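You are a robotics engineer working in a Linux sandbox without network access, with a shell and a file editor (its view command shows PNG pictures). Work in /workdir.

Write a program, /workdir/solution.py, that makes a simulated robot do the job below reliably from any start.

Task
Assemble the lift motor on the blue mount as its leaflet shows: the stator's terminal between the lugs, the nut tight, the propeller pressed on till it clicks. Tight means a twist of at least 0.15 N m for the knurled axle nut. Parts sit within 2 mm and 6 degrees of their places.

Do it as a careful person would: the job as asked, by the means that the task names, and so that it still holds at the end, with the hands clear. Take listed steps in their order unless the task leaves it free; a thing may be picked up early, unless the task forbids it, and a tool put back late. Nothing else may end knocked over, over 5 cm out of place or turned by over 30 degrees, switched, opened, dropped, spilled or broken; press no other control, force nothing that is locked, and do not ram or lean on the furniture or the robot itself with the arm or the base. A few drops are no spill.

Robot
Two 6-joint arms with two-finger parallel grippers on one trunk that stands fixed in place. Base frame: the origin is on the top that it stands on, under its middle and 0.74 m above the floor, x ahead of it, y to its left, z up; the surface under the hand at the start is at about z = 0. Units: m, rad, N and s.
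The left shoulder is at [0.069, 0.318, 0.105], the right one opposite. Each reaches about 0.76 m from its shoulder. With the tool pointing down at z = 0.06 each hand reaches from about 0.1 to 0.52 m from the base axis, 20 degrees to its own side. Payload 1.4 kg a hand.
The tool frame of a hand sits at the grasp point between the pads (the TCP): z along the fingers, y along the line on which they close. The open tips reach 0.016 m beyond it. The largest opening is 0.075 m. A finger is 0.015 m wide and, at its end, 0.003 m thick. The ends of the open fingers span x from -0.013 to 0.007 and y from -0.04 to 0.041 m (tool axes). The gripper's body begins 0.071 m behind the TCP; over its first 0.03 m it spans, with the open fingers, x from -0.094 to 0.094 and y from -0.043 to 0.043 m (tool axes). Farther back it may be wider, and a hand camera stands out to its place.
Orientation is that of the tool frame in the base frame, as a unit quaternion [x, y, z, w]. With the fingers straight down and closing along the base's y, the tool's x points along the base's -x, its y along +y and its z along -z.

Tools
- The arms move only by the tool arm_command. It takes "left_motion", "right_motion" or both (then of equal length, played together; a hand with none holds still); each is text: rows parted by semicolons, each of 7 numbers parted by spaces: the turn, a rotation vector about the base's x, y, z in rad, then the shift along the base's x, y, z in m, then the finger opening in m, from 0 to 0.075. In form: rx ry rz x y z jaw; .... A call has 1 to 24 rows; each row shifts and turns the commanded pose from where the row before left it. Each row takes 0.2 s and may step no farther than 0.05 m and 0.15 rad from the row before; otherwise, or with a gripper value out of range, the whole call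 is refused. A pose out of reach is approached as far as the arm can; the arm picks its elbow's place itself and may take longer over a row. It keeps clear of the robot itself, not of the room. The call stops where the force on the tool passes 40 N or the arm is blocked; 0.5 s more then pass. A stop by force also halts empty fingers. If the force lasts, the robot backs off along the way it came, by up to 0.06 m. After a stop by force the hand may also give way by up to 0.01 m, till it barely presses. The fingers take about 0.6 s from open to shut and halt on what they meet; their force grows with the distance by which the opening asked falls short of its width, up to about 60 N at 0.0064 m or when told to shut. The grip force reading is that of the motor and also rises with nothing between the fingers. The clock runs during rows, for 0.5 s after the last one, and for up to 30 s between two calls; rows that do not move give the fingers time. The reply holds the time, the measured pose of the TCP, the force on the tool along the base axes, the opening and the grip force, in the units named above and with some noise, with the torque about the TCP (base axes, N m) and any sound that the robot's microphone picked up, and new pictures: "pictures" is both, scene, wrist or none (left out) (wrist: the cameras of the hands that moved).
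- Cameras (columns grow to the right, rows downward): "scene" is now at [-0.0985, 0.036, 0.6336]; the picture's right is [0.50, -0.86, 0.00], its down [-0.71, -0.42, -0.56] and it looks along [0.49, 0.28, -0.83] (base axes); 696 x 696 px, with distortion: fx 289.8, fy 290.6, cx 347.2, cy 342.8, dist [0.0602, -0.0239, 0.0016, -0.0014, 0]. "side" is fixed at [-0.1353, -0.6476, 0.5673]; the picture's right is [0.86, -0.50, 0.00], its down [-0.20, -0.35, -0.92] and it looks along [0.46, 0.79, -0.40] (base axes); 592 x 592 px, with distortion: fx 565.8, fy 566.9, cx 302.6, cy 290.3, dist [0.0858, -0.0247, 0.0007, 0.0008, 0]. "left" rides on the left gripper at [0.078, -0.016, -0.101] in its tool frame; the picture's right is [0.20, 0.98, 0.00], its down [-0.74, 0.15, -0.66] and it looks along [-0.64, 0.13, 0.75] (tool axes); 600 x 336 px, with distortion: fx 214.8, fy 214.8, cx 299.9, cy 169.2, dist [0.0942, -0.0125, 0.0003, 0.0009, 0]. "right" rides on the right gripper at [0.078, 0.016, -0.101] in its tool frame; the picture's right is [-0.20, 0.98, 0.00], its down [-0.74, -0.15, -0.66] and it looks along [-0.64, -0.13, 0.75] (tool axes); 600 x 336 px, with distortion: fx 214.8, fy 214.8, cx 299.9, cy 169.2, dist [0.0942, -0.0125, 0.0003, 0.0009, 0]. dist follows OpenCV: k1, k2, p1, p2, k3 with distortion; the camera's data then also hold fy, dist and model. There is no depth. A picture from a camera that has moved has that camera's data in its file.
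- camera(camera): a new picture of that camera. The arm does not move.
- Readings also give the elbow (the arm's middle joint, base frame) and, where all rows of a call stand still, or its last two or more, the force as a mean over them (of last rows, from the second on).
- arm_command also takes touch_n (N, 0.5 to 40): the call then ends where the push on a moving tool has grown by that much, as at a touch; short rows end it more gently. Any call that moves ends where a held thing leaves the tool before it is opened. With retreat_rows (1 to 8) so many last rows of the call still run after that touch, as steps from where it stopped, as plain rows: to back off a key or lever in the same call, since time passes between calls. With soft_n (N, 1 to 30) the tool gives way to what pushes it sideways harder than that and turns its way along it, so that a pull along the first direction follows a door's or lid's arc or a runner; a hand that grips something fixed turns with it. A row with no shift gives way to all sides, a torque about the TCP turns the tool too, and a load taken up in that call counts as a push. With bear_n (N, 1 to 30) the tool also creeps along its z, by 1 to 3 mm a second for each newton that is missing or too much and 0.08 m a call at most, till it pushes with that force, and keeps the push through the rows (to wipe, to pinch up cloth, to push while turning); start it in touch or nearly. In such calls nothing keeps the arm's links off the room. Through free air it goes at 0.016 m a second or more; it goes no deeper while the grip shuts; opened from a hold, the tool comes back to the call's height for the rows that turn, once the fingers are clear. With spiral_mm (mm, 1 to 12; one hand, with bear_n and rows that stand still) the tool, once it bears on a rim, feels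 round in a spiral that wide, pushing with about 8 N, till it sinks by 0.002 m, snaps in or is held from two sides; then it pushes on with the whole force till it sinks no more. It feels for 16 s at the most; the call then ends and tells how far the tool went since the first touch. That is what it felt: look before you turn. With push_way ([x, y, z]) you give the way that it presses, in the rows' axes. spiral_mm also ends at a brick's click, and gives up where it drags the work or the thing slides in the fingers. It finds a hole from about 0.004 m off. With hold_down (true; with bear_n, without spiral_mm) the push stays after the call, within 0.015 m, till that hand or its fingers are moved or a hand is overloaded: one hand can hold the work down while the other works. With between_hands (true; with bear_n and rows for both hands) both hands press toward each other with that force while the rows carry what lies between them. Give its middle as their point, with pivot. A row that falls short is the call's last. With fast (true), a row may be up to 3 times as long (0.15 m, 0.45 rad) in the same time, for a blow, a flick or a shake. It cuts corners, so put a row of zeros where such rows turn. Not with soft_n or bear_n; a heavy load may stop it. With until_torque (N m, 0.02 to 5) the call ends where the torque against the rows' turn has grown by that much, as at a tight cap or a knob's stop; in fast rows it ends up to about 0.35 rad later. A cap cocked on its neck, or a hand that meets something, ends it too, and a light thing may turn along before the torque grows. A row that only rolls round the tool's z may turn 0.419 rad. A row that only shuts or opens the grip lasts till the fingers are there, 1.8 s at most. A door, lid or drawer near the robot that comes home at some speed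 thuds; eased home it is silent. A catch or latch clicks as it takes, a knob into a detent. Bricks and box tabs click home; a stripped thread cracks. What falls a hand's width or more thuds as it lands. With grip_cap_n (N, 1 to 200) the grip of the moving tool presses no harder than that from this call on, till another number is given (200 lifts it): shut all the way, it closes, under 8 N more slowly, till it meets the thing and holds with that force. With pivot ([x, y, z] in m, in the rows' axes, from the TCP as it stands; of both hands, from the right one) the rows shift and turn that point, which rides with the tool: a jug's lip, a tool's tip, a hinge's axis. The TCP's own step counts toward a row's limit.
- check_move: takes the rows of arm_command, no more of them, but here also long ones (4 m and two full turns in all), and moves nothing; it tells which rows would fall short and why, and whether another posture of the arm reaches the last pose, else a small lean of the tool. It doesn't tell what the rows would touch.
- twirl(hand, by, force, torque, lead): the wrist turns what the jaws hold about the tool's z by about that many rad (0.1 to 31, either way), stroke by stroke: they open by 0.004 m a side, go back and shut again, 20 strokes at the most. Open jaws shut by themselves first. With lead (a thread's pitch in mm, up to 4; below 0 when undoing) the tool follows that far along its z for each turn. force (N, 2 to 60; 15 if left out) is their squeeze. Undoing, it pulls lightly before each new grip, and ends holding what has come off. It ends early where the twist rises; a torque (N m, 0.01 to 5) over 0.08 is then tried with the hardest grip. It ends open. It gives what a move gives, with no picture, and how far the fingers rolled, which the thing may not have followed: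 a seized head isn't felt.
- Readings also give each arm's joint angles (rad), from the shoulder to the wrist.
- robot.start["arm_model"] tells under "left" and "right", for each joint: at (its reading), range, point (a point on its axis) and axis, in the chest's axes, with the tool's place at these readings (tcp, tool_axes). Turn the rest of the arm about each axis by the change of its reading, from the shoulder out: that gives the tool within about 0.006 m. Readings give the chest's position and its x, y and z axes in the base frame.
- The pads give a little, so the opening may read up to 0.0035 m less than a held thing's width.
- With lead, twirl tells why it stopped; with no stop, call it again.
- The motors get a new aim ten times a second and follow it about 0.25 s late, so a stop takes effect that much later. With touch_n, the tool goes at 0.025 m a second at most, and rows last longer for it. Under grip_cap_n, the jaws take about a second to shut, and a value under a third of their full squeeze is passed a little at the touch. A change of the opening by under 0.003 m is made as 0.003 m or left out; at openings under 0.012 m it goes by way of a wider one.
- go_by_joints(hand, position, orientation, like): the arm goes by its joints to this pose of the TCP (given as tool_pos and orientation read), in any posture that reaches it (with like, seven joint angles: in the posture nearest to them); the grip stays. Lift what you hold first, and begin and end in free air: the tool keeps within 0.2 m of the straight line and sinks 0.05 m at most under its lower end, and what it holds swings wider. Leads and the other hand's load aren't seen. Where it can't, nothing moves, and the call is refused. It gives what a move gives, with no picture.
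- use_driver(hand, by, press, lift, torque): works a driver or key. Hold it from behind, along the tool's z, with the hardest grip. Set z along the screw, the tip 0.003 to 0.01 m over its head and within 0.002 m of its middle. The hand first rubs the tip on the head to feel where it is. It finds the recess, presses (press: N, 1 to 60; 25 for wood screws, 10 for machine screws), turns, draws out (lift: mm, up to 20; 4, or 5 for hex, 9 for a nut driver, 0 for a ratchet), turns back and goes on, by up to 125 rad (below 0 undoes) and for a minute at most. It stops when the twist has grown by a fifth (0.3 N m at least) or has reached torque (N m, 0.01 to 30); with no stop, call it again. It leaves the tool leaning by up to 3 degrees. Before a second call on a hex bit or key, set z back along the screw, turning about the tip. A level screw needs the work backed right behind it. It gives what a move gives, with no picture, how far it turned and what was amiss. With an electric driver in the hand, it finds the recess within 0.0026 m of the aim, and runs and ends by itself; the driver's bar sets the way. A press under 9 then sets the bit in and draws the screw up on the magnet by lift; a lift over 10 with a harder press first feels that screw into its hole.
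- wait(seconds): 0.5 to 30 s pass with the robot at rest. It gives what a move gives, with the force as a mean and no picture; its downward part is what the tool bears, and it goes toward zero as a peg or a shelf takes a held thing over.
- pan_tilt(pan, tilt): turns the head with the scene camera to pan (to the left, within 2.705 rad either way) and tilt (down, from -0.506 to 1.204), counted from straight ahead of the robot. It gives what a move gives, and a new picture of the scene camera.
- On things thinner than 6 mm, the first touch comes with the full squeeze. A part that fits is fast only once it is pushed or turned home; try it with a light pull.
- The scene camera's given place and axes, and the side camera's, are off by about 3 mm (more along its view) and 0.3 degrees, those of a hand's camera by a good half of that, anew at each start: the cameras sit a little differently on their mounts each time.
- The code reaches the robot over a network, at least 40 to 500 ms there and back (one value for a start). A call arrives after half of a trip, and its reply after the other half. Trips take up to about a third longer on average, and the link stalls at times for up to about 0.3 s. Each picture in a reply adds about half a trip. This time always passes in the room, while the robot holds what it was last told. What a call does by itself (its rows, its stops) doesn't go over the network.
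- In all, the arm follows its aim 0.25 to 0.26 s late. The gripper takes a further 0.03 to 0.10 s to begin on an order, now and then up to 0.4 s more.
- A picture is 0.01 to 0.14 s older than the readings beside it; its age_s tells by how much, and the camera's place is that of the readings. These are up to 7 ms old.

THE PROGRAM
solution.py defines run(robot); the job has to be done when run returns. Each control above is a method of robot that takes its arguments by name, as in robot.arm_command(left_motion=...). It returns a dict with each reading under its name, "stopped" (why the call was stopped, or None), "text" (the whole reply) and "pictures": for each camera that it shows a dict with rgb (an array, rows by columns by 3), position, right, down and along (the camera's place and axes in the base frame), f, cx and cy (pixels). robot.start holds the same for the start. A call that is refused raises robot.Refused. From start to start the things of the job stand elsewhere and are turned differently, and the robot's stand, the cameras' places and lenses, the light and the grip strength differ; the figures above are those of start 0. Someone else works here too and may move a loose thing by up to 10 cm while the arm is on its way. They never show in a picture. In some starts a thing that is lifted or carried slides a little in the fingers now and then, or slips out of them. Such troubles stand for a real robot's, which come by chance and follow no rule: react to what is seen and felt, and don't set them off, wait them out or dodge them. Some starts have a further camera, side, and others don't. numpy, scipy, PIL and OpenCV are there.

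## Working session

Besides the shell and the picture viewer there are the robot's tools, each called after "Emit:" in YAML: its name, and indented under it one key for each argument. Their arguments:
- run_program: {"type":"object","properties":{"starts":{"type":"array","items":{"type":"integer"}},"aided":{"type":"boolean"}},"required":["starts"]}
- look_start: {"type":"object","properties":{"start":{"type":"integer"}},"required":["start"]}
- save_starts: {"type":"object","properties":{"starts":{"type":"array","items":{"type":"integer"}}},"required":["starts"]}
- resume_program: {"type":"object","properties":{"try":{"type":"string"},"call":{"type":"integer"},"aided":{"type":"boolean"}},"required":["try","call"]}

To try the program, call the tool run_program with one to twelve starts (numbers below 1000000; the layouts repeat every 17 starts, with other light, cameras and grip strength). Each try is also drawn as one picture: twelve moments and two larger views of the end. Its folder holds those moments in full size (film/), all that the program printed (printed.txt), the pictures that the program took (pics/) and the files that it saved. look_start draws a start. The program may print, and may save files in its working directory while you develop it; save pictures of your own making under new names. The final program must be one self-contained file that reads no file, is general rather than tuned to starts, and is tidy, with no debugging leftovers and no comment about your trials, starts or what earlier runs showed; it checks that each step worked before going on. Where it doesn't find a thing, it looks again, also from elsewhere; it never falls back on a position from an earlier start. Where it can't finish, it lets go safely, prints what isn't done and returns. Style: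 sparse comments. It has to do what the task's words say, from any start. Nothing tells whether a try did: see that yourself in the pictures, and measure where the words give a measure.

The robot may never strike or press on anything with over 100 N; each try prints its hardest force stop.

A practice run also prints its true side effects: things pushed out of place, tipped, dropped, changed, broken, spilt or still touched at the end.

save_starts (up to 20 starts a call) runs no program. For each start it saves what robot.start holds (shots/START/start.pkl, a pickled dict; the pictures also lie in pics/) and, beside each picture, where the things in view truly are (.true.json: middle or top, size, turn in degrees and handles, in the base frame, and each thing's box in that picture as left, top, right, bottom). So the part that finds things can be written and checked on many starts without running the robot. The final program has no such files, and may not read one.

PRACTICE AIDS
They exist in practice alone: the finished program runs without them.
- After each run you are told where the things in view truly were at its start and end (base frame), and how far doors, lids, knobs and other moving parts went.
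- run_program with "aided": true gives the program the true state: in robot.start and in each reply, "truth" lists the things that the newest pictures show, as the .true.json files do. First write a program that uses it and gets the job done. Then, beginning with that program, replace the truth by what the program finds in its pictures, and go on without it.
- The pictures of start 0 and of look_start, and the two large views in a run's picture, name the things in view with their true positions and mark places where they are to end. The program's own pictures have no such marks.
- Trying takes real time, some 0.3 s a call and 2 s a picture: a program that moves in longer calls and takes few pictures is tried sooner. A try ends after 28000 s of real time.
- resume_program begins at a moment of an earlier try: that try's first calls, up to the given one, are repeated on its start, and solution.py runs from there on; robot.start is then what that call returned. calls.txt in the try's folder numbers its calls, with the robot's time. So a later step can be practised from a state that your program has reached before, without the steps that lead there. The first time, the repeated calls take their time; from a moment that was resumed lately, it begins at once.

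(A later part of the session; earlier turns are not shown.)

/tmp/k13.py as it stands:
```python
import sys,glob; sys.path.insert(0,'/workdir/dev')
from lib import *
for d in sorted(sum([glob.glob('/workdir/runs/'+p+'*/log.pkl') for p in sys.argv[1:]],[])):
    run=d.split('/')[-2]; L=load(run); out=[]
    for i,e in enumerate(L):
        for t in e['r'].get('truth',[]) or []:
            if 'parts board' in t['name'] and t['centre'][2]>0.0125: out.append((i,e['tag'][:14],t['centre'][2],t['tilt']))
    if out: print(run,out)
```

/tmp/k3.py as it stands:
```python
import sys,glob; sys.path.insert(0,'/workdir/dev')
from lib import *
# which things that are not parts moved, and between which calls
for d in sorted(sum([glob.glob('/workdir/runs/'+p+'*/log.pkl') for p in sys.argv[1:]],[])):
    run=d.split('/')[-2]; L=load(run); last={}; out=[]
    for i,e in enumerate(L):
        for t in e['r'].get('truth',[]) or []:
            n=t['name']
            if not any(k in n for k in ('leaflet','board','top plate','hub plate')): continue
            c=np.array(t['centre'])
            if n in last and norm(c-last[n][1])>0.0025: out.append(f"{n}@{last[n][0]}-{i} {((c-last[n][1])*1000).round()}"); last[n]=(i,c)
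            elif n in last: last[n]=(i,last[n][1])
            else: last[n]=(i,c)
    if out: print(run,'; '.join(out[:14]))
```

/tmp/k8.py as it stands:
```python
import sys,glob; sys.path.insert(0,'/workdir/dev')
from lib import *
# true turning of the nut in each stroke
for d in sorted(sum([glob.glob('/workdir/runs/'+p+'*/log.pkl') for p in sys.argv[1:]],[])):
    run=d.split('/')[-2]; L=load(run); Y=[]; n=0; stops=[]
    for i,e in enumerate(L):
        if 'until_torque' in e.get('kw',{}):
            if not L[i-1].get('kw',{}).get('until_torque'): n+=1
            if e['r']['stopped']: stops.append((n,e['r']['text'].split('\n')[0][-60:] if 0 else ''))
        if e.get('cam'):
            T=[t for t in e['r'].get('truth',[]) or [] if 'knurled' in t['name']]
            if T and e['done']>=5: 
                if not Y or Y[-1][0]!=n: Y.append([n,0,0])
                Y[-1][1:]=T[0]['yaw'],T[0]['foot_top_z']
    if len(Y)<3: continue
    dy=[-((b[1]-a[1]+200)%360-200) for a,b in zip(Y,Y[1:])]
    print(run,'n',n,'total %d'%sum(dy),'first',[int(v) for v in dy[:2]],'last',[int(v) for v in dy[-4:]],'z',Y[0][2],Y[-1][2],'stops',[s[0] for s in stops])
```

Emit:
run_program:
  starts: [181,182,183,184,185,186,187,188,189,190,191,192]
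  aided: true

```text
start 181: the program ran to its end; ended at 662 s after 373 calls; force stops 0; side effects: none; picture: runs/049_start181/film.png
truly, at the start (base frame, m): ball bearing middle [0.199, 0.206, 0.022], turned 95.0 degrees; ball bearing middle [0.259, 0.211, 0.022], turned 95.0 degrees; brass bearing spacer middle [0.204, 0.151, 0.023], turned 95.0 degrees; copper-wound stator middle [0.282, 0.136, 0.019], turned -85.0 degrees; rotor bell middle [0.185, 0.086, 0.021], turned -152.0 degrees; knurled axle nut middle [0.38, 0.154, 0.018], turned -167.0 degrees; spinner propeller middle [0.26, 0.468, 0.02], turned 131.0 degrees; lift motor leaflet middle [0.542, 0.33, 0.133], turned -92.0 degrees; quadcopter leaflet middle [0.546, -0.37, 0.133], turned -90.0 degrees; quadcopter hub plate middle [0.275, -0.37, 0.024], turned -90.0 degrees; motor parts board middle [0.293, 0.169, 0.012], turned -85.0 degrees; top plate middle [0.412, -0.07, 0.023], turned 0.0 degrees; white motor arm middle [0.33, -0.07, 0.039], turned 90.0 degrees; arm board middle [0.297, -0.07, 0.009], turned -90.0 degrees; red motor arm middle [0.274, -0.07, 0.039], turned 90.0 degrees; white motor arm middle [0.218, -0.07, 0.039], turned 90.0 degrees
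truly, at the end (base frame, m): ball bearing middle [0.267, 0.35, 0.055], turned 94.0 degrees; ball bearing middle [0.267, 0.35, 0.038], turned 128.0 degrees; brass bearing spacer middle [0.267, 0.35, 0.047], turned 155.0 degrees; copper-wound stator middle [0.259, 0.35, 0.041], turned -91.0 degrees; rotor bell middle [0.266, 0.35, 0.051], turned -42.0 degrees; knurled axle nut middle [0.267, 0.35, 0.069], turned -72.0 degrees; spinner propeller middle [0.266, 0.35, 0.079], turned 89.0 degrees; quadcopter hub plate middle [0.275, -0.37, 0.024], turned -90.0 degrees; quadcopter leaflet middle [0.546, -0.37, 0.133], turned -90.0 degrees; flight controller middle [0.362, -0.615, 0.016], turned -90.0 degrees; clip-in battery middle [0.422, -0.612, 0.021], turned -90.0 degrees; orange push-on propeller middle [0.307, -0.675, 0.022], turned 0.0 degrees; green push-on propeller middle [0.257, -0.675, 0.022], turned 0.0 degrees; gold thumb nut middle [0.362, -0.677, 0.019], turned 90.0 degrees; propeller board middle [0.297, -0.675, 0.014], turned -90.0 degrees; nose camera middle [0.427, -0.671, 0.023], turned -90.0 degrees
The lift motor is assembled.
calls 372 clock [659.1] []

start 182: the program ran to its end; ended at 657 s after 390 calls; force stops 0; side effects: none; picture: runs/049_start182/film.png
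truly, at the start (base frame, m): ball bearing middle [0.202, -0.022, 0.022], turned 66.0 degrees; ball bearing middle [0.257, -0.046, 0.022], turned 66.0 degrees; brass bearing spacer middle [0.18, -0.072, 0.023], turned 66.0 degrees; copper-wound stator middle [0.27, -0.152, 0.019], turned -171.0 degrees; rotor bell middle [0.386, -0.065, 0.021], turned 3.0 degrees; knurled axle nut middle [0.352, -0.159, 0.018], turned -110.0 degrees; spinner propeller middle [0.372, 0.173, 0.02], turned 160.0 degrees; red motor arm middle [0.374, -0.37, 0.039], turned 90.0 degrees; white motor arm middle [0.43, -0.37, 0.039], turned 90.0 degrees; white motor arm middle [0.318, -0.37, 0.039], turned 90.0 degrees; arm board middle [0.397, -0.37, 0.009], turned -90.0 degrees; top plate middle [0.512, -0.37, 0.023], turned 0.0 degrees; red motor arm middle [0.262, -0.37, 0.039], turned 90.0 degrees; motor parts board middle [0.266, -0.099, 0.012], turned -114.0 degrees; lift motor leaflet middle [0.63, -0.032, 0.133], turned -87.0 degrees; quadcopter hub plate middle [0.375, -0.67, 0.024], turned -90.0 degrees
truly, at the end (base frame, m): ball bearing middle [0.367, 0.05, 0.055], turned 48.0 degrees; ball bearing middle [0.367, 0.05, 0.038], turned 59.0 degrees; brass bearing spacer middle [0.367, 0.05, 0.047], turned 57.0 degrees; copper-wound stator middle [0.359, 0.05, 0.041], turned -90.0 degrees; rotor bell middle [0.367, 0.051, 0.051], turned 14.0 degrees; knurled axle nut middle [0.367, 0.05, 0.069], turned -87.0 degrees; spinner propeller middle [0.367, 0.051, 0.079], turned 88.0 degrees; white motor arm middle [0.318, -0.37, 0.039], turned 90.0 degrees; red motor arm middle [0.262, -0.37, 0.039], turned 90.0 degrees; red motor arm middle [0.374, -0.37, 0.039], turned 90.0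 degrees; arm board middle [0.397, -0.37, 0.009], turned -90.0 degrees; white motor arm middle [0.43, -0.37, 0.039], turned 90.0 degrees; top plate middle [0.512, -0.37, 0.023], turned 0.0 degrees; quadcopter hub plate middle [0.375, -0.67, 0.024], turned -90.0 degrees; motor parts board middle [0.267, -0.099, 0.012], turned -114.0 degrees; red signal plug middle [-0.088, 0.311, 0.007], turned 0.0 degrees
The lift motor is assembled.
calls 388 clock [651.2] []

start 183: the program ran to its end; ended at 645 s after 404 calls; force stops 0; side effects: none; picture: runs/049_start183/film.png
truly, at the start (base frame, m): ball bearing middle [0.273, -0.097, 0.022], turned 72.0 degrees; ball bearing middle [0.33, -0.115, 0.022], turned 72.0 degrees; brass bearing spacer middle [0.256, -0.15, 0.023], turned 72.0 degrees; copper-wound stator middle [0.354, -0.213, 0.019], turned 151.0 degrees; rotor bell middle [0.101, -0.148, 0.014], turned 122.0 degrees; knurled axle nut middle [0.412, -0.236, 0.018], turned 72.0 degrees; spinner propeller middle [0.263, 0.176, 0.02], turned 82.0 degrees; white motor arm middle [0.38, -0.42, 0.039], turned 90.0 degrees; red motor arm middle [0.324, -0.42, 0.039], turned 90.0 degrees; top plate middle [0.462, -0.42, 0.023], turned 0.0 degrees; motor parts board middle [0.345, -0.167, 0.012], turned -108.0 degrees; arm board middle [0.347, -0.42, 0.009], turned -90.0 degrees; white motor arm middle [0.268, -0.42, 0.039], turned 90.0 degrees; red motor arm middle [0.212, -0.42, 0.039], turned 90.0 degrees; lift motor leaflet middle [0.596, 0.0, 0.133], turned -90.0 degrees; quadcopter hub plate middle [0.325, -0.72, 0.024], turned -90.0 degrees
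truly, at the end (base frame, m): ball bearing middle [0.317, 0.0, 0.055], turned 80.0 degrees; ball bearing middle [0.317, 0.0, 0.038], turned 90.0 degrees; brass bearing spacer middle [0.317, 0.0, 0.047], turned 73.0 degrees; copper-wound stator middle [0.309, 0.0, 0.041], turned -89.0 degrees; rotor bell middle [0.317, 0.001, 0.051], turned 115.0 degrees; knurled axle nut middle [0.317, 0.0, 0.069], turned 46.0 degrees; spinner propeller middle [0.317, 0.001, 0.079], turned 86.0 degrees; red motor arm middle [0.324, -0.42, 0.039], turned 90.0 degrees; white motor arm middle [0.268, -0.42, 0.039], turned 90.0 degrees; white motor arm middle [0.38, -0.42, 0.039], turned 90.0 degrees; arm board middle [0.347, -0.42, 0.009], turned -90.0 degrees; red motor arm middle [0.212, -0.42, 0.039], turned 90.0 degrees; top plate middle [0.462, -0.42, 0.023], turned 0.0 degrees; motor parts board middle [0.346, -0.168, 0.012], turned -108.0 degrees; quadcopter hub plate middle [0.325, -0.72, 0.024], turned -90.0 degrees; quadcopter leaflet middle [0.596, -0.72, 0.133], turned -90.0 degrees
The lift motor is assembled.
calls 402 clock [638.7] ["   ! 164 arm_command ['stopped in row 5 (right hand): the held thing left the tool; the co", '164 MISHAP it slipped out of the fingers']

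start 184: the program ran to its end; ended at 811 s after 411 calls; force stops 0; side effects: none; picture: runs/049_start184/film.png
truly, at the start (base frame, m): ball bearing middle [0.182, -0.076, 0.022], turned 92.0 degrees; ball bearing middle [0.242, -0.074, 0.022], turned 92.0 degrees; brass bearing spacer middle [0.184, -0.131, 0.023], turned 92.0 degrees; copper-wound stator middle [0.262, -0.15, 0.019], turned -88.0 degrees; rotor bell middle [0.509, -0.137, 0.014], turned -65.0 degrees; knurled axle nut middle [0.348, -0.116, 0.018], turned 61.0 degrees; spinner propeller middle [0.322, 0.2, 0.02], turned 120.0 degrees; red motor arm middle [0.374, -0.37, 0.039], turned 90.0 degrees; white motor arm middle [0.43, -0.37, 0.039], turned 90.0 degrees; white motor arm middle [0.318, -0.37, 0.039], turned 90.0 degrees; arm board middle [0.397, -0.37, 0.009], turned -90.0 degrees; top plate middle [0.512, -0.37, 0.023], turned 0.0 degrees; red motor arm middle [0.262, -0.37, 0.039], turned 90.0 degrees; motor parts board middle [0.273, -0.118, 0.012], turned -88.0 degrees; lift motor leaflet middle [0.647, 0.163, 0.133], turned -91.0 degrees; quadcopter hub plate middle [0.375, -0.67, 0.024], turned -90.0 degrees
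truly, at the end (base frame, m): ball bearing middle [0.367, 0.05, 0.055], turned 79.0 degrees; ball bearing middle [0.367, 0.05, 0.038], turned 90.0 degrees; brass bearing spacer middle [0.367, 0.05, 0.047], turned 53.0 degrees; copper-wound stator middle [0.359, 0.05, 0.041], turned -90.0 degrees; rotor bell middle [0.366, 0.05, 0.051], turned -11.0 degrees; knurled axle nut middle [0.367, 0.05, 0.069], turned 74.0 degrees; spinner propeller middle [0.366, 0.05, 0.079], turned 88.0 degrees; white motor arm middle [0.318, -0.37, 0.039], turned 90.0 degrees; red motor arm middle [0.374, -0.37, 0.039], turned 90.0 degrees; red motor arm middle [0.262, -0.37, 0.039], turned 90.0 degrees; white motor arm middle [0.43, -0.37, 0.039], turned 90.0 degrees; arm board middle [0.397, -0.37, 0.009], turned -90.0 degrees; top plate middle [0.512, -0.37, 0.023], turned 0.0 degrees; quadcopter hub plate middle [0.375, -0.67, 0.024], turned -90.0 degrees; motor parts board middle [0.273, -0.118, 0.012], turned -88.0 degrees; red signal plug middle [-0.088, 0.311, 0.007], turned 0.0 degrees
The lift motor is assembled.
calls 409 clock [803.5] []

start 185: the program ran to its end; ended at 636 s after 436 calls; force stops 0; side effects: none; picture: runs/049_start185/film.png
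truly, at the start (base frame, m): ball bearing middle [0.291, -0.095, 0.022], turned 95.0 degrees; ball bearing middle [0.351, -0.09, 0.022], turned 95.0 degrees; brass bearing spacer middle [0.296, -0.15, 0.023], turned 95.0 degrees; copper-wound stator middle [0.375, -0.165, 0.019], turned -85.0 degrees; rotor bell middle [0.115, -0.103, 0.014], turned -39.0 degrees; knurled axle nut middle [0.479, -0.149, 0.018], turned 161.0 degrees; spinner propeller middle [0.315, 0.205, 0.02], turned -110.0 degrees; red motor arm middle [0.374, -0.37, 0.039], turned 90.0 degrees; white motor arm middle [0.43, -0.37, 0.039], turned 90.0 degrees; white motor arm middle [0.318, -0.37, 0.039], turned 90.0 degrees; arm board middle [0.397, -0.37, 0.009], turned -90.0 degrees; top plate middle [0.512, -0.37, 0.023], turned 0.0 degrees; red motor arm middle [0.262, -0.37, 0.039], turned 90.0 degrees; motor parts board middle [0.385, -0.132, 0.012], turned -85.0 degrees; lift motor leaflet middle [0.637, 0.019, 0.133], turned -89.0 degrees; quadcopter hub plate middle [0.375, -0.67, 0.024], turned -90.0 degrees
truly, at the end (base frame, m): ball bearing middle [0.367, 0.05, 0.038], turned 104.0 degrees; ball bearing middle [0.367, 0.05, 0.055], turned 112.0 degrees; brass bearing spacer middle [0.367, 0.05, 0.047], turned 116.0 degrees; copper-wound stator middle [0.358, 0.05, 0.041], turned -89.0 degrees; rotor bell middle [0.366, 0.05, 0.051], turned -98.0 degrees; knurled axle nut middle [0.367, 0.05, 0.069], turned -151.0 degrees; spinner propeller middle [0.366, 0.05, 0.079], turned -93.0 degrees; white motor arm middle [0.318, -0.37, 0.039], turned 90.0 degrees; red motor arm middle [0.262, -0.37, 0.039], turned 90.0 degrees; red motor arm middle [0.374, -0.37, 0.039], turned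 90.0 degrees; arm board middle [0.397, -0.37, 0.009], turned -90.0 degrees; white motor arm middle [0.43, -0.37, 0.039], turned 90.0 degrees; top plate middle [0.512, -0.37, 0.023], turned 0.0 degrees; quadcopter hub plate middle [0.375, -0.67, 0.024], turned -90.0 degrees; motor parts board middle [0.385, -0.132, 0.012], turned -85.0 degrees; red signal plug middle [-0.088, 0.311, 0.007], turned 0.0 degrees
The lift motor is assembled.
calls 435 clock [630.9] []

start 186: the program ran to its end; ended at 672 s after 434 calls; force stops 0; side effects: none; picture: runs/049_start186/film.png
truly, at the start (base frame, m): ball bearing middle [0.165, 0.244, 0.022], turned 85.0 degrees; ball bearing middle [0.225, 0.239, 0.022], turned 85.0 degrees; brass bearing spacer middle [0.161, 0.189, 0.023], turned 85.0 degrees; copper-wound stator middle [0.236, 0.161, 0.019], turned -95.0 degrees; rotor bell middle [0.338, 0.398, 0.018], turned -59.0 degrees; knurled axle nut middle [0.332, 0.14, 0.018], turned 85.0 degrees; spinner propeller middle [0.22, 0.511, 0.02], turned -98.0 degrees; quadcopter leaflet middle [0.546, -0.32, 0.133], turned -90.0 degrees; lift motor leaflet middle [0.539, 0.375, 0.133], turned -90.0 degrees; quadcopter hub plate middle [0.275, -0.32, 0.024], turned -90.0 degrees; motor parts board middle [0.251, 0.192, 0.012], turned -95.0 degrees; clip-in battery middle [0.422, -0.562, 0.021], turned -90.0 degrees; flight controller middle [0.362, -0.565, 0.016], turned -90.0 degrees; top plate middle [0.412, -0.02, 0.023], turned 0.0 degrees; white motor arm middle [0.33, -0.02, 0.039], turned 90.0 degrees; arm board middle [0.297, -0.02, 0.009], turned -90.0 degrees
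truly, at the end (base frame, m): ball bearing middle [0.267, 0.4, 0.055], turned -146.0 degrees; ball bearing middle [0.267, 0.4, 0.038], turned 95.0 degrees; brass bearing spacer middle [0.267, 0.4, 0.047], turned -156.0 degrees; copper-wound stator middle [0.258, 0.4, 0.041], turned -90.0 degrees; rotor bell middle [0.266, 0.399, 0.051], turned -28.0 degrees; knurled axle nut middle [0.267, 0.4, 0.069], turned -178.0 degrees; spinner propeller middle [0.266, 0.399, 0.079], turned -91.0 degrees; quadcopter hub plate middle [0.275, -0.32, 0.024], turned -90.0 degrees; flight controller middle [0.362, -0.565, 0.016], turned -90.0 degrees; clip-in battery middle [0.422, -0.562, 0.021], turned -90.0 degrees; quadcopter leaflet middle [0.546, -0.32, 0.133], turned -90.0 degrees; orange push-on propeller middle [0.307, -0.625, 0.022], turned 0.0 degrees; gold thumb nut middle [0.362, -0.627, 0.019], turned 90.0 degrees; green push-on propeller middle [0.257, -0.625, 0.022], turned 0.0 degrees; propeller board middle [0.297, -0.625, 0.014], turned -90.0 degrees; green push-on propeller middle [0.207, -0.625, 0.022], turned 0.0 degrees
The lift motor is assembled.
calls 432 clock [668.6] ['   ! 88 arm_command ["left hand out of reach, approached as far as the arm can: row 3 (row', '   ! 90 arm_command ["left hand out of reach, approached as far as the arm can: row 1 (row', "91 MISHAP the fingers don't get round it", '   ! 105 arm_command ["left hand out of reach, approached as far as the arm can: row 2 (ro', "129 MISHAP it isn't where it was"]

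start 187: the program ran to its end; ended at 704 s after 408 calls; force stops 0; side effects: none; picture: runs/049_start187/film.png
truly, at the start (base frame, m): ball bearing middle [0.211, 0.18, 0.022], turned 98.0 degrees; ball bearing middle [0.27, 0.188, 0.022], turned 98.0 degrees; brass bearing spacer middle [0.218, 0.126, 0.023], turned 98.0 degrees; copper-wound stator middle [0.3, 0.125, 0.019], turned 79.0 degrees; rotor bell middle [0.188, 0.401, 0.014], turned 139.0 degrees; knurled axle nut middle [0.396, 0.115, 0.018], turned 98.0 degrees; spinner propeller middle [0.303, 0.545, 0.02], turned -76.0 degrees; quadcopter hub plate middle [0.325, -0.37, 0.024], turned -90.0 degrees; quadcopter leaflet middle [0.596, -0.37, 0.133], turned -90.0 degrees; white motor arm middle [0.38, -0.07, 0.039], turned 90.0 degrees; arm board middle [0.347, -0.07, 0.009], turned -90.0 degrees; top plate middle [0.462, -0.07, 0.023], turned 0.0 degrees; red motor arm middle [0.324, -0.07, 0.039], turned 90.0 degrees; white motor arm middle [0.268, -0.07, 0.039], turned 90.0 degrees; red motor arm middle [0.212, -0.07, 0.039], turned 90.0 degrees; flight controller middle [0.412, -0.615, 0.016], turned -90.0 degrees
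truly, at the end (base frame, m): ball bearing middle [0.317, 0.35, 0.055], turned 149.0 degrees; ball bearing middle [0.317, 0.35, 0.038], turned 143.0 degrees; brass bearing spacer middle [0.317, 0.35, 0.047], turned -180.0 degrees; copper-wound stator middle [0.309, 0.35, 0.041], turned -90.0 degrees; rotor bell middle [0.316, 0.35, 0.051], turned 63.0 degrees; knurled axle nut middle [0.317, 0.35, 0.069], turned -177.0 degrees; spinner propeller middle [0.316, 0.35, 0.079], turned -89.0 degrees; quadcopter hub plate middle [0.325, -0.37, 0.024], turned -90.0 degrees; flight controller middle [0.412, -0.615, 0.016], turned -90.0 degrees; quadcopter leaflet middle [0.596, -0.37, 0.133], turned -90.0 degrees; clip-in battery middle [0.472, -0.612, 0.021], turned -90.0 degrees; green push-on propeller middle [0.307, -0.675, 0.022], turned 0.0 degrees; orange push-on propeller middle [0.357, -0.675, 0.022], turned 0.0 degrees; green push-on propeller middle [0.257, -0.675, 0.022], turned 0.0 degrees; propeller board middle [0.347, -0.675, 0.014], turned -90.0 degrees; gold thumb nut middle [0.412, -0.677, 0.019], turned 90.0 degrees
The lift motor is assembled.
calls 407 clock [701.2] []

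start 188: the program ran to its end; ended at 2019 s after 1061 calls; force stops 0; side effects: none; picture: runs/049_start188/film.png
truly, at the start (base frame, m): ball bearing middle [0.235, -0.082, 0.022], turned 69.0 degrees; ball bearing middle [0.292, -0.103, 0.022], turned 69.0 degrees; brass bearing spacer middle [0.216, -0.134, 0.023], turned 69.0 degrees; copper-wound stator middle [0.28, -0.181, 0.019], turned -111.0 degrees; rotor bell middle [0.434, -0.067, 0.014], turned -126.0 degrees; knurled axle nut middle [0.363, -0.202, 0.018], turned -50.0 degrees; spinner propeller middle [0.348, 0.217, 0.02], turned 49.0 degrees; red motor arm middle [0.374, -0.37, 0.039], turned 90.0 degrees; white motor arm middle [0.43, -0.37, 0.039], turned 90.0 degrees; white motor arm middle [0.318, -0.37, 0.039], turned 90.0 degrees; arm board middle [0.397, -0.37, 0.009], turned -90.0 degrees; top plate middle [0.512, -0.37, 0.023], turned 0.0 degrees; red motor arm middle [0.262, -0.37, 0.039], turned 90.0 degrees; motor parts board middle [0.304, -0.156, 0.012], turned -111.0 degrees; lift motor leaflet middle [0.612, 0.005, 0.133], turned -92.0 degrees; quadcopter hub plate middle [0.375, -0.67, 0.024], turned -90.0 degrees
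truly, at the end (base frame, m): ball bearing middle [0.367, 0.05, 0.055], turned 59.0 degrees; ball bearing middle [0.367, 0.05, 0.038], turned 80.0 degrees; brass bearing spacer middle [0.367, 0.05, 0.047], turned 69.0 degrees; copper-wound stator middle [0.359, 0.05, 0.041], turned -90.0 degrees; rotor bell middle [0.366, 0.051, 0.051], turned -91.0 degrees; knurled axle nut middle [0.367, 0.05, 0.069], turned 97.0 degrees; spinner propeller middle [0.366, 0.051, 0.079], turned 87.0 degrees; white motor arm middle [0.318, -0.37, 0.039], turned 90.0 degrees; red motor arm middle [0.374, -0.37, 0.039], turned 90.0 degrees; red motor arm middle [0.262, -0.37, 0.039], turned 90.0 degrees; white motor arm middle [0.43, -0.37, 0.039], turned 90.0 degrees; arm board middle [0.397, -0.37, 0.009], turned -90.0 degrees; top plate middle [0.512, -0.37, 0.023], turned 0.0 degrees; motor parts board middle [0.304, -0.156, 0.012], turned -111.0 degrees; quadcopter hub plate middle [0.375, -0.67, 0.024], turned -90.0 degrees; red signal plug middle [-0.088, 0.311, 0.007], turned 0.0 degrees
The lift motor is assembled.
calls 1060 clock [2014.2] ["   ! 206 arm_command ['stopped in row 6 (right hand): the held thing left the tool; the co", '206 MISHAP it slipped out of the fingers', "278 MISHAP it isn't in sight", "   ! 321 arm_command ['stopped in row 4 (right hand): the held thing left the tool; the co", '324 MISHAP it slipped out of the fingers', '   ! 452 arm_command ["left hand out of reach, approached as far as the arm can: row 9 (ro', '   ! 454 arm_command ["left hand out of reach, approached as far as the arm can: row 2 (ro', '   ! 460 arm_command ["left hand out of reach, approached as far as the arm can: row 1 (ro', "483 MISHAP it isn't in sight", '   ! 570 arm_command ["left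 hand out of reach, approached as far as the arm can: row 5 (ro', '   ! 572 arm_command ["left hand out of reach, approached as far as the arm can: row 7 (ro', "598 MISHAP it isn't in sight"]

start 189: the program ran to its end; ended at 805 s after 410 calls; force stops 0; side effects: none; picture: runs/049_start189/film.png
truly, at the start (base frame, m): ball bearing middle [0.206, 0.204, 0.022], turned 62.0 degrees; ball bearing middle [0.259, 0.176, 0.022], turned 62.0 degrees; brass bearing spacer middle [0.181, 0.156, 0.023], turned 62.0 degrees; copper-wound stator middle [0.248, 0.108, 0.019], turned 60.0 degrees; rotor bell middle [0.113, 0.04, 0.014], turned -107.0 degrees; knurled axle nut middle [0.352, 0.089, 0.018], turned -149.0 degrees; spinner propeller middle [0.318, 0.389, 0.02], turned 54.0 degrees; lift motor leaflet middle [0.579, 0.343, 0.133], turned -88.0 degrees; quadcopter hub plate middle [0.325, -0.42, 0.024], turned -90.0 degrees; white motor arm middle [0.38, -0.12, 0.039], turned 90.0 degrees; arm board middle [0.347, -0.12, 0.009], turned -90.0 degrees; top plate middle [0.462, -0.12, 0.023], turned 0.0 degrees; red motor arm middle [0.324, -0.12, 0.039], turned 90.0 degrees; quadcopter leaflet middle [0.596, -0.42, 0.133], turned -90.0 degrees; white motor arm middle [0.268, -0.12, 0.039], turned 90.0 degrees; motor parts board middle [0.265, 0.123, 0.012], turned -118.0 degrees
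truly, at the end (base frame, m): ball bearing middle [0.317, 0.3, 0.055], turned 138.0 degrees; ball bearing middle [0.317, 0.3, 0.038], turned 92.0 degrees; brass bearing spacer middle [0.317, 0.3, 0.047], turned 112.0 degrees; copper-wound stator middle [0.309, 0.3, 0.041], turned -90.0 degrees; rotor bell middle [0.316, 0.3, 0.051], turned -30.0 degrees; knurled axle nut middle [0.317, 0.3, 0.069], turned -111.0 degrees; spinner propeller middle [0.316, 0.3, 0.079], turned 90.0 degrees; quadcopter hub plate middle [0.325, -0.42, 0.024], turned -90.0 degrees; quadcopter leaflet middle [0.596, -0.42, 0.133], turned -90.0 degrees; arm board middle [0.347, -0.12, 0.009], turned -90.0 degrees; red motor arm middle [0.324, -0.12, 0.039], turned 90.0 degrees; white motor arm middle [0.268, -0.12, 0.039], turned 90.0 degrees; white motor arm middle [0.38, -0.12, 0.039], turned 90.0 degrees; flight controller middle [0.412, -0.665, 0.016], turned -90.0 degrees; red motor arm middle [0.212, -0.12, 0.039], turned 90.0 degrees; clip-in battery middle [0.472, -0.662, 0.021], turned -90.0 degrees
The lift motor is assembled.
calls 409 clock [800.4] []

start 190: the program ran to its end; ended at 653 s after 427 calls; force stops 0; side effects: none; picture: runs/049_start190/film.png
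truly, at the start (base frame, m): ball bearing middle [0.307, -0.085, 0.022], turned 93.0 degrees; ball bearing middle [0.367, -0.083, 0.022], turned 93.0 degrees; brass bearing spacer middle [0.31, -0.14, 0.023], turned 93.0 degrees; copper-wound stator middle [0.388, -0.159, 0.019], turned -87.0 degrees; rotor bell middle [0.194, -0.111, 0.014], turned -178.0 degrees; knurled axle nut middle [0.486, -0.167, 0.018], turned 93.0 degrees; spinner propeller middle [0.241, 0.139, 0.02], turned -66.0 degrees; red motor arm middle [0.374, -0.37, 0.039], turned 90.0 degrees; white motor arm middle [0.43, -0.37, 0.039], turned 90.0 degrees; white motor arm middle [0.318, -0.37, 0.039], turned 90.0 degrees; arm board middle [0.397, -0.37, 0.009], turned -90.0 degrees; top plate middle [0.512, -0.37, 0.023], turned 0.0 degrees; red motor arm middle [0.262, -0.37, 0.039], turned 90.0 degrees; motor parts board middle [0.399, -0.126, 0.012], turned -87.0 degrees; lift motor leaflet middle [0.64, 0.013, 0.133], turned -91.0 degrees; quadcopter hub plate middle [0.375, -0.67, 0.024], turned -90.0 degrees
truly, at the end (base frame, m): ball bearing middle [0.367, 0.05, 0.055], turned 91.0 degrees; ball bearing middle [0.367, 0.05, 0.038], turned 107.0 degrees; brass bearing spacer middle [0.367, 0.05, 0.047], turned 121.0 degrees; copper-wound stator middle [0.359, 0.05, 0.041], turned -90.0 degrees; rotor bell middle [0.366, 0.051, 0.051], turned 176.0 degrees; knurled axle nut middle [0.367, 0.05, 0.069], turned 137.0 degrees; spinner propeller middle [0.366, 0.051, 0.079], turned -93.0 degrees; white motor arm middle [0.318, -0.37, 0.039], turned 90.0 degrees; red motor arm middle [0.262, -0.37, 0.039], turned 90.0 degrees; red motor arm middle [0.374, -0.37, 0.039], turned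 90.0 degrees; arm board middle [0.397, -0.37, 0.009], turned -90.0 degrees; white motor arm middle [0.43, -0.37, 0.039], turned 90.0 degrees; top plate middle [0.512, -0.37, 0.023], turned 0.0 degrees; quadcopter hub plate middle [0.375, -0.67, 0.024], turned -90.0 degrees; motor parts board middle [0.399, -0.126, 0.012], turned -87.0 degrees; red signal plug middle [-0.088, 0.311, 0.007], turned 0.0 degrees
The lift motor is assembled.
calls 426 clock [648.0] []

start 191: the program ran to its end; ended at 759 s after 444 calls; force stops 0; side effects: none; picture: runs/049_start191/film.png
truly, at the start (base frame, m): ball bearing middle [0.259, -0.103, 0.022], turned 95.0 degrees; ball bearing middle [0.318, -0.097, 0.022], turned 95.0 degrees; brass bearing spacer middle [0.264, -0.158, 0.023], turned 95.0 degrees; copper-wound stator middle [0.359, -0.187, 0.019], turned 96.0 degrees; rotor bell middle [0.493, -0.141, 0.019], turned -3.0 degrees; knurled axle nut middle [0.42, -0.163, 0.018], turned 6.0 degrees; spinner propeller middle [0.427, 0.141, 0.02], turned -151.0 degrees; red motor arm middle [0.374, -0.37, 0.039], turned 90.0 degrees; white motor arm middle [0.43, -0.37, 0.039], turned 90.0 degrees; white motor arm middle [0.318, -0.37, 0.039], turned 90.0 degrees; arm board middle [0.397, -0.37, 0.009], turned -90.0 degrees; top plate middle [0.512, -0.37, 0.023], turned 0.0 degrees; red motor arm middle [0.262, -0.37, 0.039], turned 90.0 degrees; motor parts board middle [0.352, -0.139, 0.012], turned -85.0 degrees; lift motor leaflet middle [0.64, 0.038, 0.133], turned -90.0 degrees; quadcopter hub plate middle [0.375, -0.67, 0.024], turned -90.0 degrees
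truly, at the end (base frame, m): ball bearing middle [0.367, 0.05, 0.055], turned 100.0 degrees; ball bearing middle [0.367, 0.05, 0.038], turned 106.0 degrees; brass bearing spacer middle [0.367, 0.05, 0.047], turned 119.0 degrees; copper-wound stator middle [0.359, 0.05, 0.041], turned -90.0 degrees; rotor bell middle [0.367, 0.051, 0.051], turned 48.0 degrees; knurled axle nut middle [0.367, 0.05, 0.069], turned -24.0 degrees; spinner propeller middle [0.367, 0.051, 0.079], turned -91.0 degrees; white motor arm middle [0.318, -0.37, 0.039], turned 90.0 degrees; red motor arm middle [0.262, -0.37, 0.039], turned 90.0 degrees; red motor arm middle [0.374, -0.37, 0.039], turned 90.0 degrees; arm board middle [0.397, -0.37, 0.009], turned -90.0 degrees; white motor arm middle [0.43, -0.37, 0.039], turned 90.0 degrees; top plate middle [0.512, -0.37, 0.023], turned 0.0 degrees; motor parts board middle [0.352, -0.139, 0.012], turned -85.0 degrees; quadcopter hub plate middle [0.375, -0.67, 0.024], turned -90.0 degrees; red signal plug middle [-0.088, 0.311, 0.007], turned 0.0 degrees
The lift motor is assembled.
calls 443 clock [753.7] []

start 192: the program ran to its end; ended at 809 s after 456 calls; force stops 0; side effects: none; picture: runs/049_start192/film.png
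truly, at the start (base frame, m): ball bearing middle [0.13, 0.178, 0.022], turned 75.0 degrees; ball bearing middle [0.188, 0.163, 0.022], turned 75.0 degrees; brass bearing spacer middle [0.116, 0.125, 0.023], turned 75.0 degrees; copper-wound stator middle [0.174, 0.083, 0.019], turned 160.0 degrees; rotor bell middle [0.322, 0.175, 0.019], turned 40.0 degrees; knurled axle nut middle [0.301, 0.056, 0.018], turned -24.0 degrees; spinner propeller middle [0.269, 0.403, 0.02], turned -119.0 degrees; lift motor leaflet middle [0.527, 0.217, 0.133], turned -91.0 degrees; quadcopter leaflet middle [0.546, -0.42, 0.133], turned -90.0 degrees; top plate middle [0.412, -0.12, 0.023], turned 0.0 degrees; quadcopter hub plate middle [0.275, -0.42, 0.024], turned -90.0 degrees; white motor arm middle [0.33, -0.12, 0.039], turned 90.0 degrees; arm board middle [0.297, -0.12, 0.009], turned -90.0 degrees; red motor arm middle [0.274, -0.12, 0.039], turned 90.0 degrees; white motor arm middle [0.218, -0.12, 0.039], turned 90.0 degrees; motor parts board middle [0.205, 0.111, 0.012], turned -105.0 degrees
truly, at the end (base frame, m): ball bearing middle [0.267, 0.3, 0.055], turned 69.0 degrees; ball bearing middle [0.267, 0.3, 0.038], turned 121.0 degrees; brass bearing spacer middle [0.267, 0.3, 0.047], turned 112.0 degrees; copper-wound stator middle [0.259, 0.3, 0.041], turned -90.0 degrees; rotor bell middle [0.266, 0.3, 0.051], turned -81.0 degrees; knurled axle nut middle [0.267, 0.3, 0.069], turned 21.0 degrees; spinner propeller middle [0.266, 0.3, 0.079], turned -90.0 degrees; quadcopter hub plate middle [0.275, -0.42, 0.024], turned -90.0 degrees; quadcopter leaflet middle [0.546, -0.42, 0.133], turned -90.0 degrees; arm board middle [0.297, -0.12, 0.009], turned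 -90.0 degrees; white motor arm middle [0.33, -0.12, 0.039], turned 90.0 degrees; red motor arm middle [0.274, -0.12, 0.039], turned 90.0 degrees; flight controller middle [0.362, -0.665, 0.016], turned -90.0 degrees; white motor arm middle [0.218, -0.12, 0.039], turned 90.0 degrees; clip-in battery middle [0.422, -0.662, 0.021], turned -90.0 degrees; top plate middle [0.412, -0.12, 0.023], turned 0.0 degrees
The lift motor is assembled.
calls 455 clock [805.7] ["   ! 143 arm_command ['stopped in row 8 (left hand): the held thing left the tool; the com", '143 MISHAP it slipped out of the fingers']
```

```bash
cd /workdir; python /tmp/k8.py 049 | cut -c1-50; python /tmp/k3.py 049; python /tmp/k13.py 049; awk '$1>=200 || /!/' runs/049_start188/notes.txt | cut -c1-150 | grep -v "held\|stroke\| miss\| axle 0\| twist\| enter\| foot\|measure\|torque grew" | head -150
```

```text
049_start181 n 17 total 2161 first [134, 127] last
049_start182 n 18 total 2160 first [126, 127] last
049_start183 n 17 total 2156 first [130, 134] last
049_start184 n 17 total 2158 first [125, 116] last
049_start185 n 17 total 2159 first [123, 119] last
049_start186 n 18 total 2160 first [125, 117] last
049_start187 n 18 total 2160 first [124, 134] last
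049_start188 n 17 total 2160 first [131, 135] last
049_start189 n 19 total 2159 first [126, 123] last
049_start190 n 18 total 2157 first [124, 127] last
049_start191 n 19 total 2210 first [127, 114] last
049_start192 n 19 total 2161 first [126, 117] last
203 grip 0.023
206 MISHAP it slipped out of the fingers
206 == nut 1
210 new 0.079 [352.0 -196.0 22.0]
216 lies 0.369 [354.0 -210.7 16.0] 116.288 153.658 T(365 -210 z0-38 t52 y-20.0)
216 new 0.076 [350.0 -216.0 22.0]
222 lies 0.374 [355.4 -209.3 16.0] 116.211 127.255 T(365 -210 z0-38 t52 y-20.0)
226 new 0.076 [418.0 -112.0 22.0]
233 lies 0.289 [423.6 -138.0 2.0] 108.862 -102.857 T(365 -210 z0-38 t52 y-20.0)
235 new 0.079 [400.0 -102.0 22.0]
241 lies 0.201 [423.4 -108.6 2.0] 90.000 60.000 T(365 -210 z0-38 t52 y-20.0)
243 new 0.073 [380.0 -266.0 22.0]
249 lies 0.281 [396.7 -253.4 8.0] 97.448 160.000 T(365 -210 z0-38 t52 y-20.0)
260 new 0.042 [208.0 -104.0 26.0]
266 lies 0.377 [209.4 -132.0 2.0] 180.000 0.000 T(365 -210 z0-38 t52 y-20.0)
266 new 0.046 [276.0 -76.0 26.0]
272 lies 0.429 [285.4 -102.6 2.0] 180.000 0.000 T(365 -210 z0-38 t52 y-20.0)
278 lies 0.400 [284.3 -102.7 2.0] 172.574 -176.593 T(365 -210 z0-38 t52 y-20.0)
278 MISHAP it isn't in sight
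278 == nut 2
281 new 0.124 [352.0 -218.0 22.0]
287 lies 0.551 [356.6 -209.1 14.0] 46.381 -52.799 T(365 -210 z0-38 t52 y-20.0)
288 overturn right 7.216 [356.5 -209.1 21.7] -1.220 0.220 [306.5 -166.2 19.1] 1.310 0.220
291 again 0.519 [0.9 -0.2 0.4]
293 reach [-1.4 0.4 0.5] T(365 -210 z0-38 t52 y-20.0) [356.6 -209.1 14.0]
295 grip 0.024
300 carried 0.024 T(314 -165 z31-69 t52 y137.0)
301 down [-2.0 -0.1 3.5] [-0.4 1.2 12.4]
311 lies 0.400 [302.4 -167.5 18.0] 113.835 -87.119 T(314 -166 z0-38 t52 y137.0)
312 overturn right 15.224 [302.6 -172.5 22.4] 1.140 0.220 [196.5 32.6 19.4] 1.600 -0.440
315 again 0.295 [3.2 -2.0 -1.5]
317 reach [-3.5 -1.4 1.7] T(314 -166 z0-38 t52 y137.0) [302.4 -167.5 18.0]
319 grip 0.023
324 carried 0.000 T(286 -195 z3-37 t90 y129.0)
324 MISHAP it slipped out of the fingers
324 == nut 3
330 new 0.131 [336.0 60.0 22.0]
336 lies 0.134 [360.0 51.4 20.0] 169.466 135.000 T(286 -195 z3-37 t90 y129.0)
336 new 0.206 [280.0 -194.0 22.0]
343 lies 0.503 [276.0 -194.0 14.0] 90.000 -140.000 T(286 -195 z3-37 t90 y129.0)
344 overturn right 11.785 [271.5 -197.8 19.4] 0.250 0.330 [232.8 13.2 19.4] 1.300 -0.440
347 again 0.716 [0.9 1.4 1.6]
349 reach [-3.2 -1.1 1.8] T(286 -195 z3-37 t90 y129.0) [276.0 -194.0 14.0]
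351 grip 0.024
356 carried 0.024 T(237 15 z19-56 t47 y166.0)
357 down [-0.0 -0.1 3.7] [-3.4 4.8 8.5]
369 lies 0.311 [239.7 19.0 0.0] 90.000 107.448 T(239 13 z-8-30 t52 y170.0)
369 new 0.005 [196.5 32.6 19.4]
375 lies 0.250 [225.2 9.7 16.0] 104.897 -120.000 T(239 13 z-8-30 t52 y170.0)
377 new 0.135 [226.0 22.0 22.0]
383 lies 0.271 [240.0 22.0 8.0] 90.000 120.000 T(239 13 z-8-30 t52 y170.0)
385 new 0.190 [366.0 132.0 22.0]
391 lies 0.174 [392.7 145.3 22.0] 82.552 60.000 T(239 13 z-8-30 t52 y170.0)
391 new 0.177 [318.0 234.0 22.0]
397 lies 0.253 [340.6 215.3 20.0] 154.699 0.000 T(239 13 z-8-30 t52 y170.0)
400 new 0.104 [244.0 12.0 22.0]
406 lies 0.278 [234.0 20.0 8.0] 164.237 -76.889 T(239 13 z-8-30 t52 y170.0)
406 new 0.164 [30.0 40.0 22.0]
412 lies 0.339 [3.4 47.6 28.0] 25.783 -90.000 T(239 13 z-8-30 t52 y170.0)
414 new 0.414 [90.0 -10.0 22.0]
423 lies 0.168 [58.9 7.3 0.0] 33.999 -166.634 T(239 13 z-8-30 t52 y170.0)
423 new 0.434 [36.0 112.0 22.0]
432 lies 0.162 [24.9 76.0 2.0] 35.886 -95.892 T(239 13 z-8-30 t52 y170.0)
435 new 0.319 [54.0 76.0 22.0]
442 lies 0.280 [30.6 40.9 10.0] 102.504 42.699 T(239 13 z-8-30 t52 y170.0)
442 new 0.325 [196.0 204.0 22.0]
449 lies 0.103 [185.4 173.1 28.0] 90.000 32.552 T(239 13 z-8-30 t52 y170.0)
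451 new 0.211 [168.0 258.0 22.0]
   ! 452 arm_command ["left hand out of reach, approached as far as the arm can: row 9 (row 9: the arm would meet the robot's body; short by 0.006 m a
   ! 454 arm_command ["left hand out of reach, approached as far as the arm can: row 2 (row 2: the arm would meet the robot's body; short by 0.003 m a
457 lies 0.070 [147.1 280.4 28.0] 90.000 -100.000 T(239 13 z-8-30 t52 y170.0)
457 new 0.239 [184.0 282.0 22.0]
   ! 460 arm_command ["left hand out of reach, approached as far as the arm can: row 1 (row 1: the arm would meet the robot's body; short by 0.003 m a
463 lies 0.274 [222.0 287.3 30.0] 90.000 -47.448 T(239 13 z-8-30 t52 y170.0)
471 new 0.055 [206.0 -106.0 26.0]
477 lies 0.402 [208.7 -131.9 0.0] 172.552 180.000 T(239 13 z-8-30 t52 y170.0)
483 lies 0.363 [208.7 -134.3 2.0] 161.179 -99.889 T(239 13 z-8-30 t52 y170.0)
483 MISHAP it isn't in sight
483 == nut 4
486 new 0.127 [228.0 24.0 22.0]
492 lies 0.270 [239.4 19.3 6.0] 150.207 -24.244 T(239 13 z-8-30 t52 y170.0)
492 new 0.134 [338.0 62.0 22.0]
498 lies 0.172 [323.9 52.7 28.0] 180.000 0.000 T(239 13 z-8-30 t52 y170.0)
500 new 0.102 [242.0 4.0 22.0]
506 lies 0.289 [232.0 18.0 14.0] 110.640 -110.543 T(239 13 z-8-30 t52 y170.0)
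508 new 0.219 [360.0 132.0 22.0]
514 lies 0.176 [396.0 143.6 26.0] 75.103 60.000 T(239 13 z-8-30 t52 y170.0)
517 new 0.134 [340.0 42.0 22.0]
523 lies 0.174 [323.9 52.0 30.0] 180.000 0.000 T(239 13 z-8-30 t52 y170.0)
523 new 0.144 [30.0 40.0 22.0]
529 lies 0.328 [2.0 47.6 28.0] 25.783 -90.000 T(239 13 z-8-30 t52 y170.0)
531 new 0.385 [82.0 -18.0 22.0]
540 lies 0.171 [56.1 -9.0 30.0] 101.275 7.574 T(239 13 z-8-30 t52 y170.0)
540 new 0.415 [30.0 104.0 22.0]
549 lies 0.222 [45.6 66.7 2.0] 36.023 -130.127 T(239 13 z-8-30 t52 y170.0)
552 new 0.308 [178.0 196.0 22.0]
558 lies 0.093 [140.0 189.4 32.0] 90.000 -54.897 T(239 13 z-8-30 t52 y170.0)
558 new 0.309 [48.0 68.0 22.0]
564 lies 0.287 [23.1 35.0 0.0] 109.881 43.607 T(239 13 z-8-30 t52 y170.0)
567 new 0.234 [156.0 246.0 22.0]
   ! 570 arm_command ["left hand out of reach, approached as far as the arm can: row 5 (row 5: the arm would meet the robot's body; short by 0.003 m a
   ! 572 arm_command ["left hand out of reach, approached as far as the arm can: row 7 (row 7: the arm would meet the robot's body; short by 0.004 m a
573 lies 0.170 [155.0 218.0 30.0] 33.999 13.366 T(239 13 z-8-30 t52 y170.0)
573 new 0.236 [172.0 272.0 22.0]
579 lies 0.158 [146.0 250.9 28.0] 90.000 -20.000 T(239 13 z-8-30 t52 y170.0)
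586 new 0.049 [208.0 -104.0 26.0]
592 lies 0.403 [209.4 -132.0 2.0] 180.000 0.000 T(239 13 z-8-30 t52 y170.0)
598 lies 0.244 [180.7 -142.4 16.0] 90.000 167.448 T(239 13 z-8-30 t52 y170.0)
598 MISHAP it isn't in sight
598 == nut 5
601 new 0.129 [226.0 22.0 22.0]
607 lies 0.286 [238.7 19.9 0.0] 82.573 -167.491 T(239 13 z-8-30 t52 y170.0)
607 new 0.137 [338.0 60.0 22.0]
613 lies 0.165 [323.3 52.6 32.0] 180.000 0.000 T(239 13 z-8-30 t52 y170.0)
617 new 0.209 [358.0 130.0 22.0]
623 lies 0.182 [387.4 150.7 26.0] 75.103 60.000 T(239 13 z-8-30 t52 y170.0)
626 new 0.147 [30.0 40.0 22.0]
633 lies 0.327 [2.7 49.0 30.0] 25.783 -90.000 T(239 13 z-8-30 t52 y170.0)
635 new 0.248 [250.0 6.0 22.0]
641 lies 0.324 [243.3 5.9 20.0] 82.573 -47.491 T(239 13 z-8-30 t52 y170.0)
641 new 0.394 [84.0 -18.0 22.0]
649 lies 0.211 [61.0 0.7 32.0] 104.725 24.763 T(239 13 z-8-30 t52 y170.0)
652 new 0.417 [30.0 106.0 22.0]
658 lies 0.132 [14.3 72.0 2.0] 29.736 -103.612 T(239 13 z-8-30 t52 y170.0)
658 new 0.316 [50.0 68.0 22.0]
664 lies 0.294 [28.0 36.4 4.0] 109.881 43.607 T(239 13 z-8-30 t52 y170.0)
667 new 0.296 [182.0 200.0 22.0]
673 lies 0.086 [144.7 199.4 16.0] 97.448 -40.000 T(239 13 z-8-30 t52 y170.0)
673 new 0.216 [156.0 254.0 22.0]
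   ! 674 arm_command ["left hand out of reach, approached as far as the arm can: row 11 (row 11: the arm would meet the robot's body; short by 0.005 m
674 == nut 6
677 new 0.130 [228.0 24.0 22.0]
683 lies 0.290 [240.0 22.0 6.0] 97.448 120.000 T(239 13 z-8-30 t52 y170.0)
683 new 0.111 [244.0 6.0 22.0]
689 lies 0.288 [237.9 16.4 2.0] 90.000 -140.000 T(239 13 z-8-30 t52 y170.0)
692 new 0.142 [340.0 60.0 22.0]
698 lies 0.175 [322.4 52.0 32.0] 180.000 0.000 T(239 13 z-8-30 t52 y170.0)
700 new 0.220 [362.0 130.0 22.0]
706 lies 0.208 [400.0 160.1 26.0] 82.636 -134.980 T(239 13 z-8-30 t52 y170.0)
706 new 0.186 [320.0 234.0 22.0]
712 lies 0.268 [342.0 212.6 20.0] 137.308 -22.016 T(239 13 z-8-30 t52 y170.0)
715 new 0.150 [30.0 40.0 22.0]
722 lies 0.330 [4.1 49.0 30.0] 25.783 -90.000 T(239 13 z-8-30 t52 y170.0)
724 new 0.380 [80.0 -14.0 22.0]
733 lies 0.199 [59.0 4.0 32.0] 104.725 24.763 T(239 13 z-8-30 t52 y170.0)
733 new 0.420 [30.0 106.0 22.0]
742 lies 0.225 [-7.3 72.1 22.0] 26.767 163.271 T(239 13 z-8-30 t52 y170.0)
745 new 0.322 [46.0 74.0 22.0]
752 lies 0.274 [26.7 38.1 4.0] 108.862 51.429 T(239 13 z-8-30 t52 y170.0)
752 new 0.315 [180.0 200.0 22.0]
```

```bash
cd /workdir; awk '$1>=70 && $1<135 || /!/' runs/049_start186/notes.txt | cut -c1-230 | grep -v "held\|stroke\| axle 0\| twist\| enter\| foot\|torque grew" | head -70
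```

```text
77  lower [0.8 -0.1 46.5] [1.8 1.5 0.8]
81 == bearing 0
84 inspect 0.781 1.000 [164.3 243.6 22.9] None T(165 244 z18-25 t0 y85.0)
84 plan left 0.688 0.030 1.200 0.000
87 measure 1.000 [164.4 245.6 22.4] [0.0 0.3] None T(165 244 z18-25 t0 y85.0)
87  miss [0.7 1.7 -2.1]
   ! 88 arm_command ["left hand out of reach, approached as far as the arm can: row 3 (row 3: the arm would meet the robot's body; short by 0.007 m and 0.0 rad)"]
89 measure 1.000 [164.4 245.6 22.7] [0.3 0.1] None T(165 244 z18-25 t0 y85.0)
89  miss [1.8 0.4 -8.9]
   ! 90 arm_command ["left hand out of reach, approached as far as the arm can: row 1 (row 1: the arm would meet the robot's body; short by 0.012 m and 0.017 rad)"]
91 measure 1.000 [164.4 245.7 22.5] [0.1 0.2] None T(165 244 z18-25 t0 y85.0)
91  miss [1.6 0.5 -9.0]
91 MISHAP the fingers don't get round it
91 == bearing 1
95 inspect 0.763 1.000 [165.1 244.6 23.0] None T(165 244 z18-25 t0 y85.0)
95 plan left 2.526 0.030 -1.000 0.400
98 measure 1.000 [164.7 245.6 22.5] [0.1 0.3] None T(165 244 z18-25 t0 y85.0)
98  miss [-0.7 -1.3 1.0]
100 measure 1.000 [164.3 245.3 22.7] [-0.1 0.8] None T(165 244 z18-25 t0 y85.0)
100  miss [0.7 -1.8 -1.1]
102 measure 0.962 [164.5 245.3 23.0] [0.0 1.1] None T(165 244 z18-25 t0 y85.0)
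102  miss [0.7 -1.6 -0.7]
103 grip 0.021
   ! 105 arm_command ["left hand out of reach, approached as far as the arm can: row 2 (row 2: the arm would meet the robot's body; short by 0.0 m and 0.07 rad)"]
119  lower [-0.1 -0.0 54.8] [2.3 -0.1 1.5]
123 == stator 0
126 inspect 0.672 0.896 [242.3 159.8 30.4] [-996.6 81.9 -0.5] T(236 161 z8-30 t0 y-95.0)
126 plan left 0.278 0.030 0.574 -0.448
129 measure 0.000 [242.3 159.8 30.4] [-0.3 2.3] [-993.1 -117.3 -0.0] T(300 206 z8-30 t0 y-97.0)
129 MISHAP it isn't where it was
129 == stator 1
133 inspect 0.710 0.962 [320.4 215.3 29.1] [-998.8 48.2 0.3] T(315 216 z8-30 t0 y-93.0)
133 plan left 0.702 0.030 0.266 -0.448
   ! 428 arm_command ['heard: snap']
```

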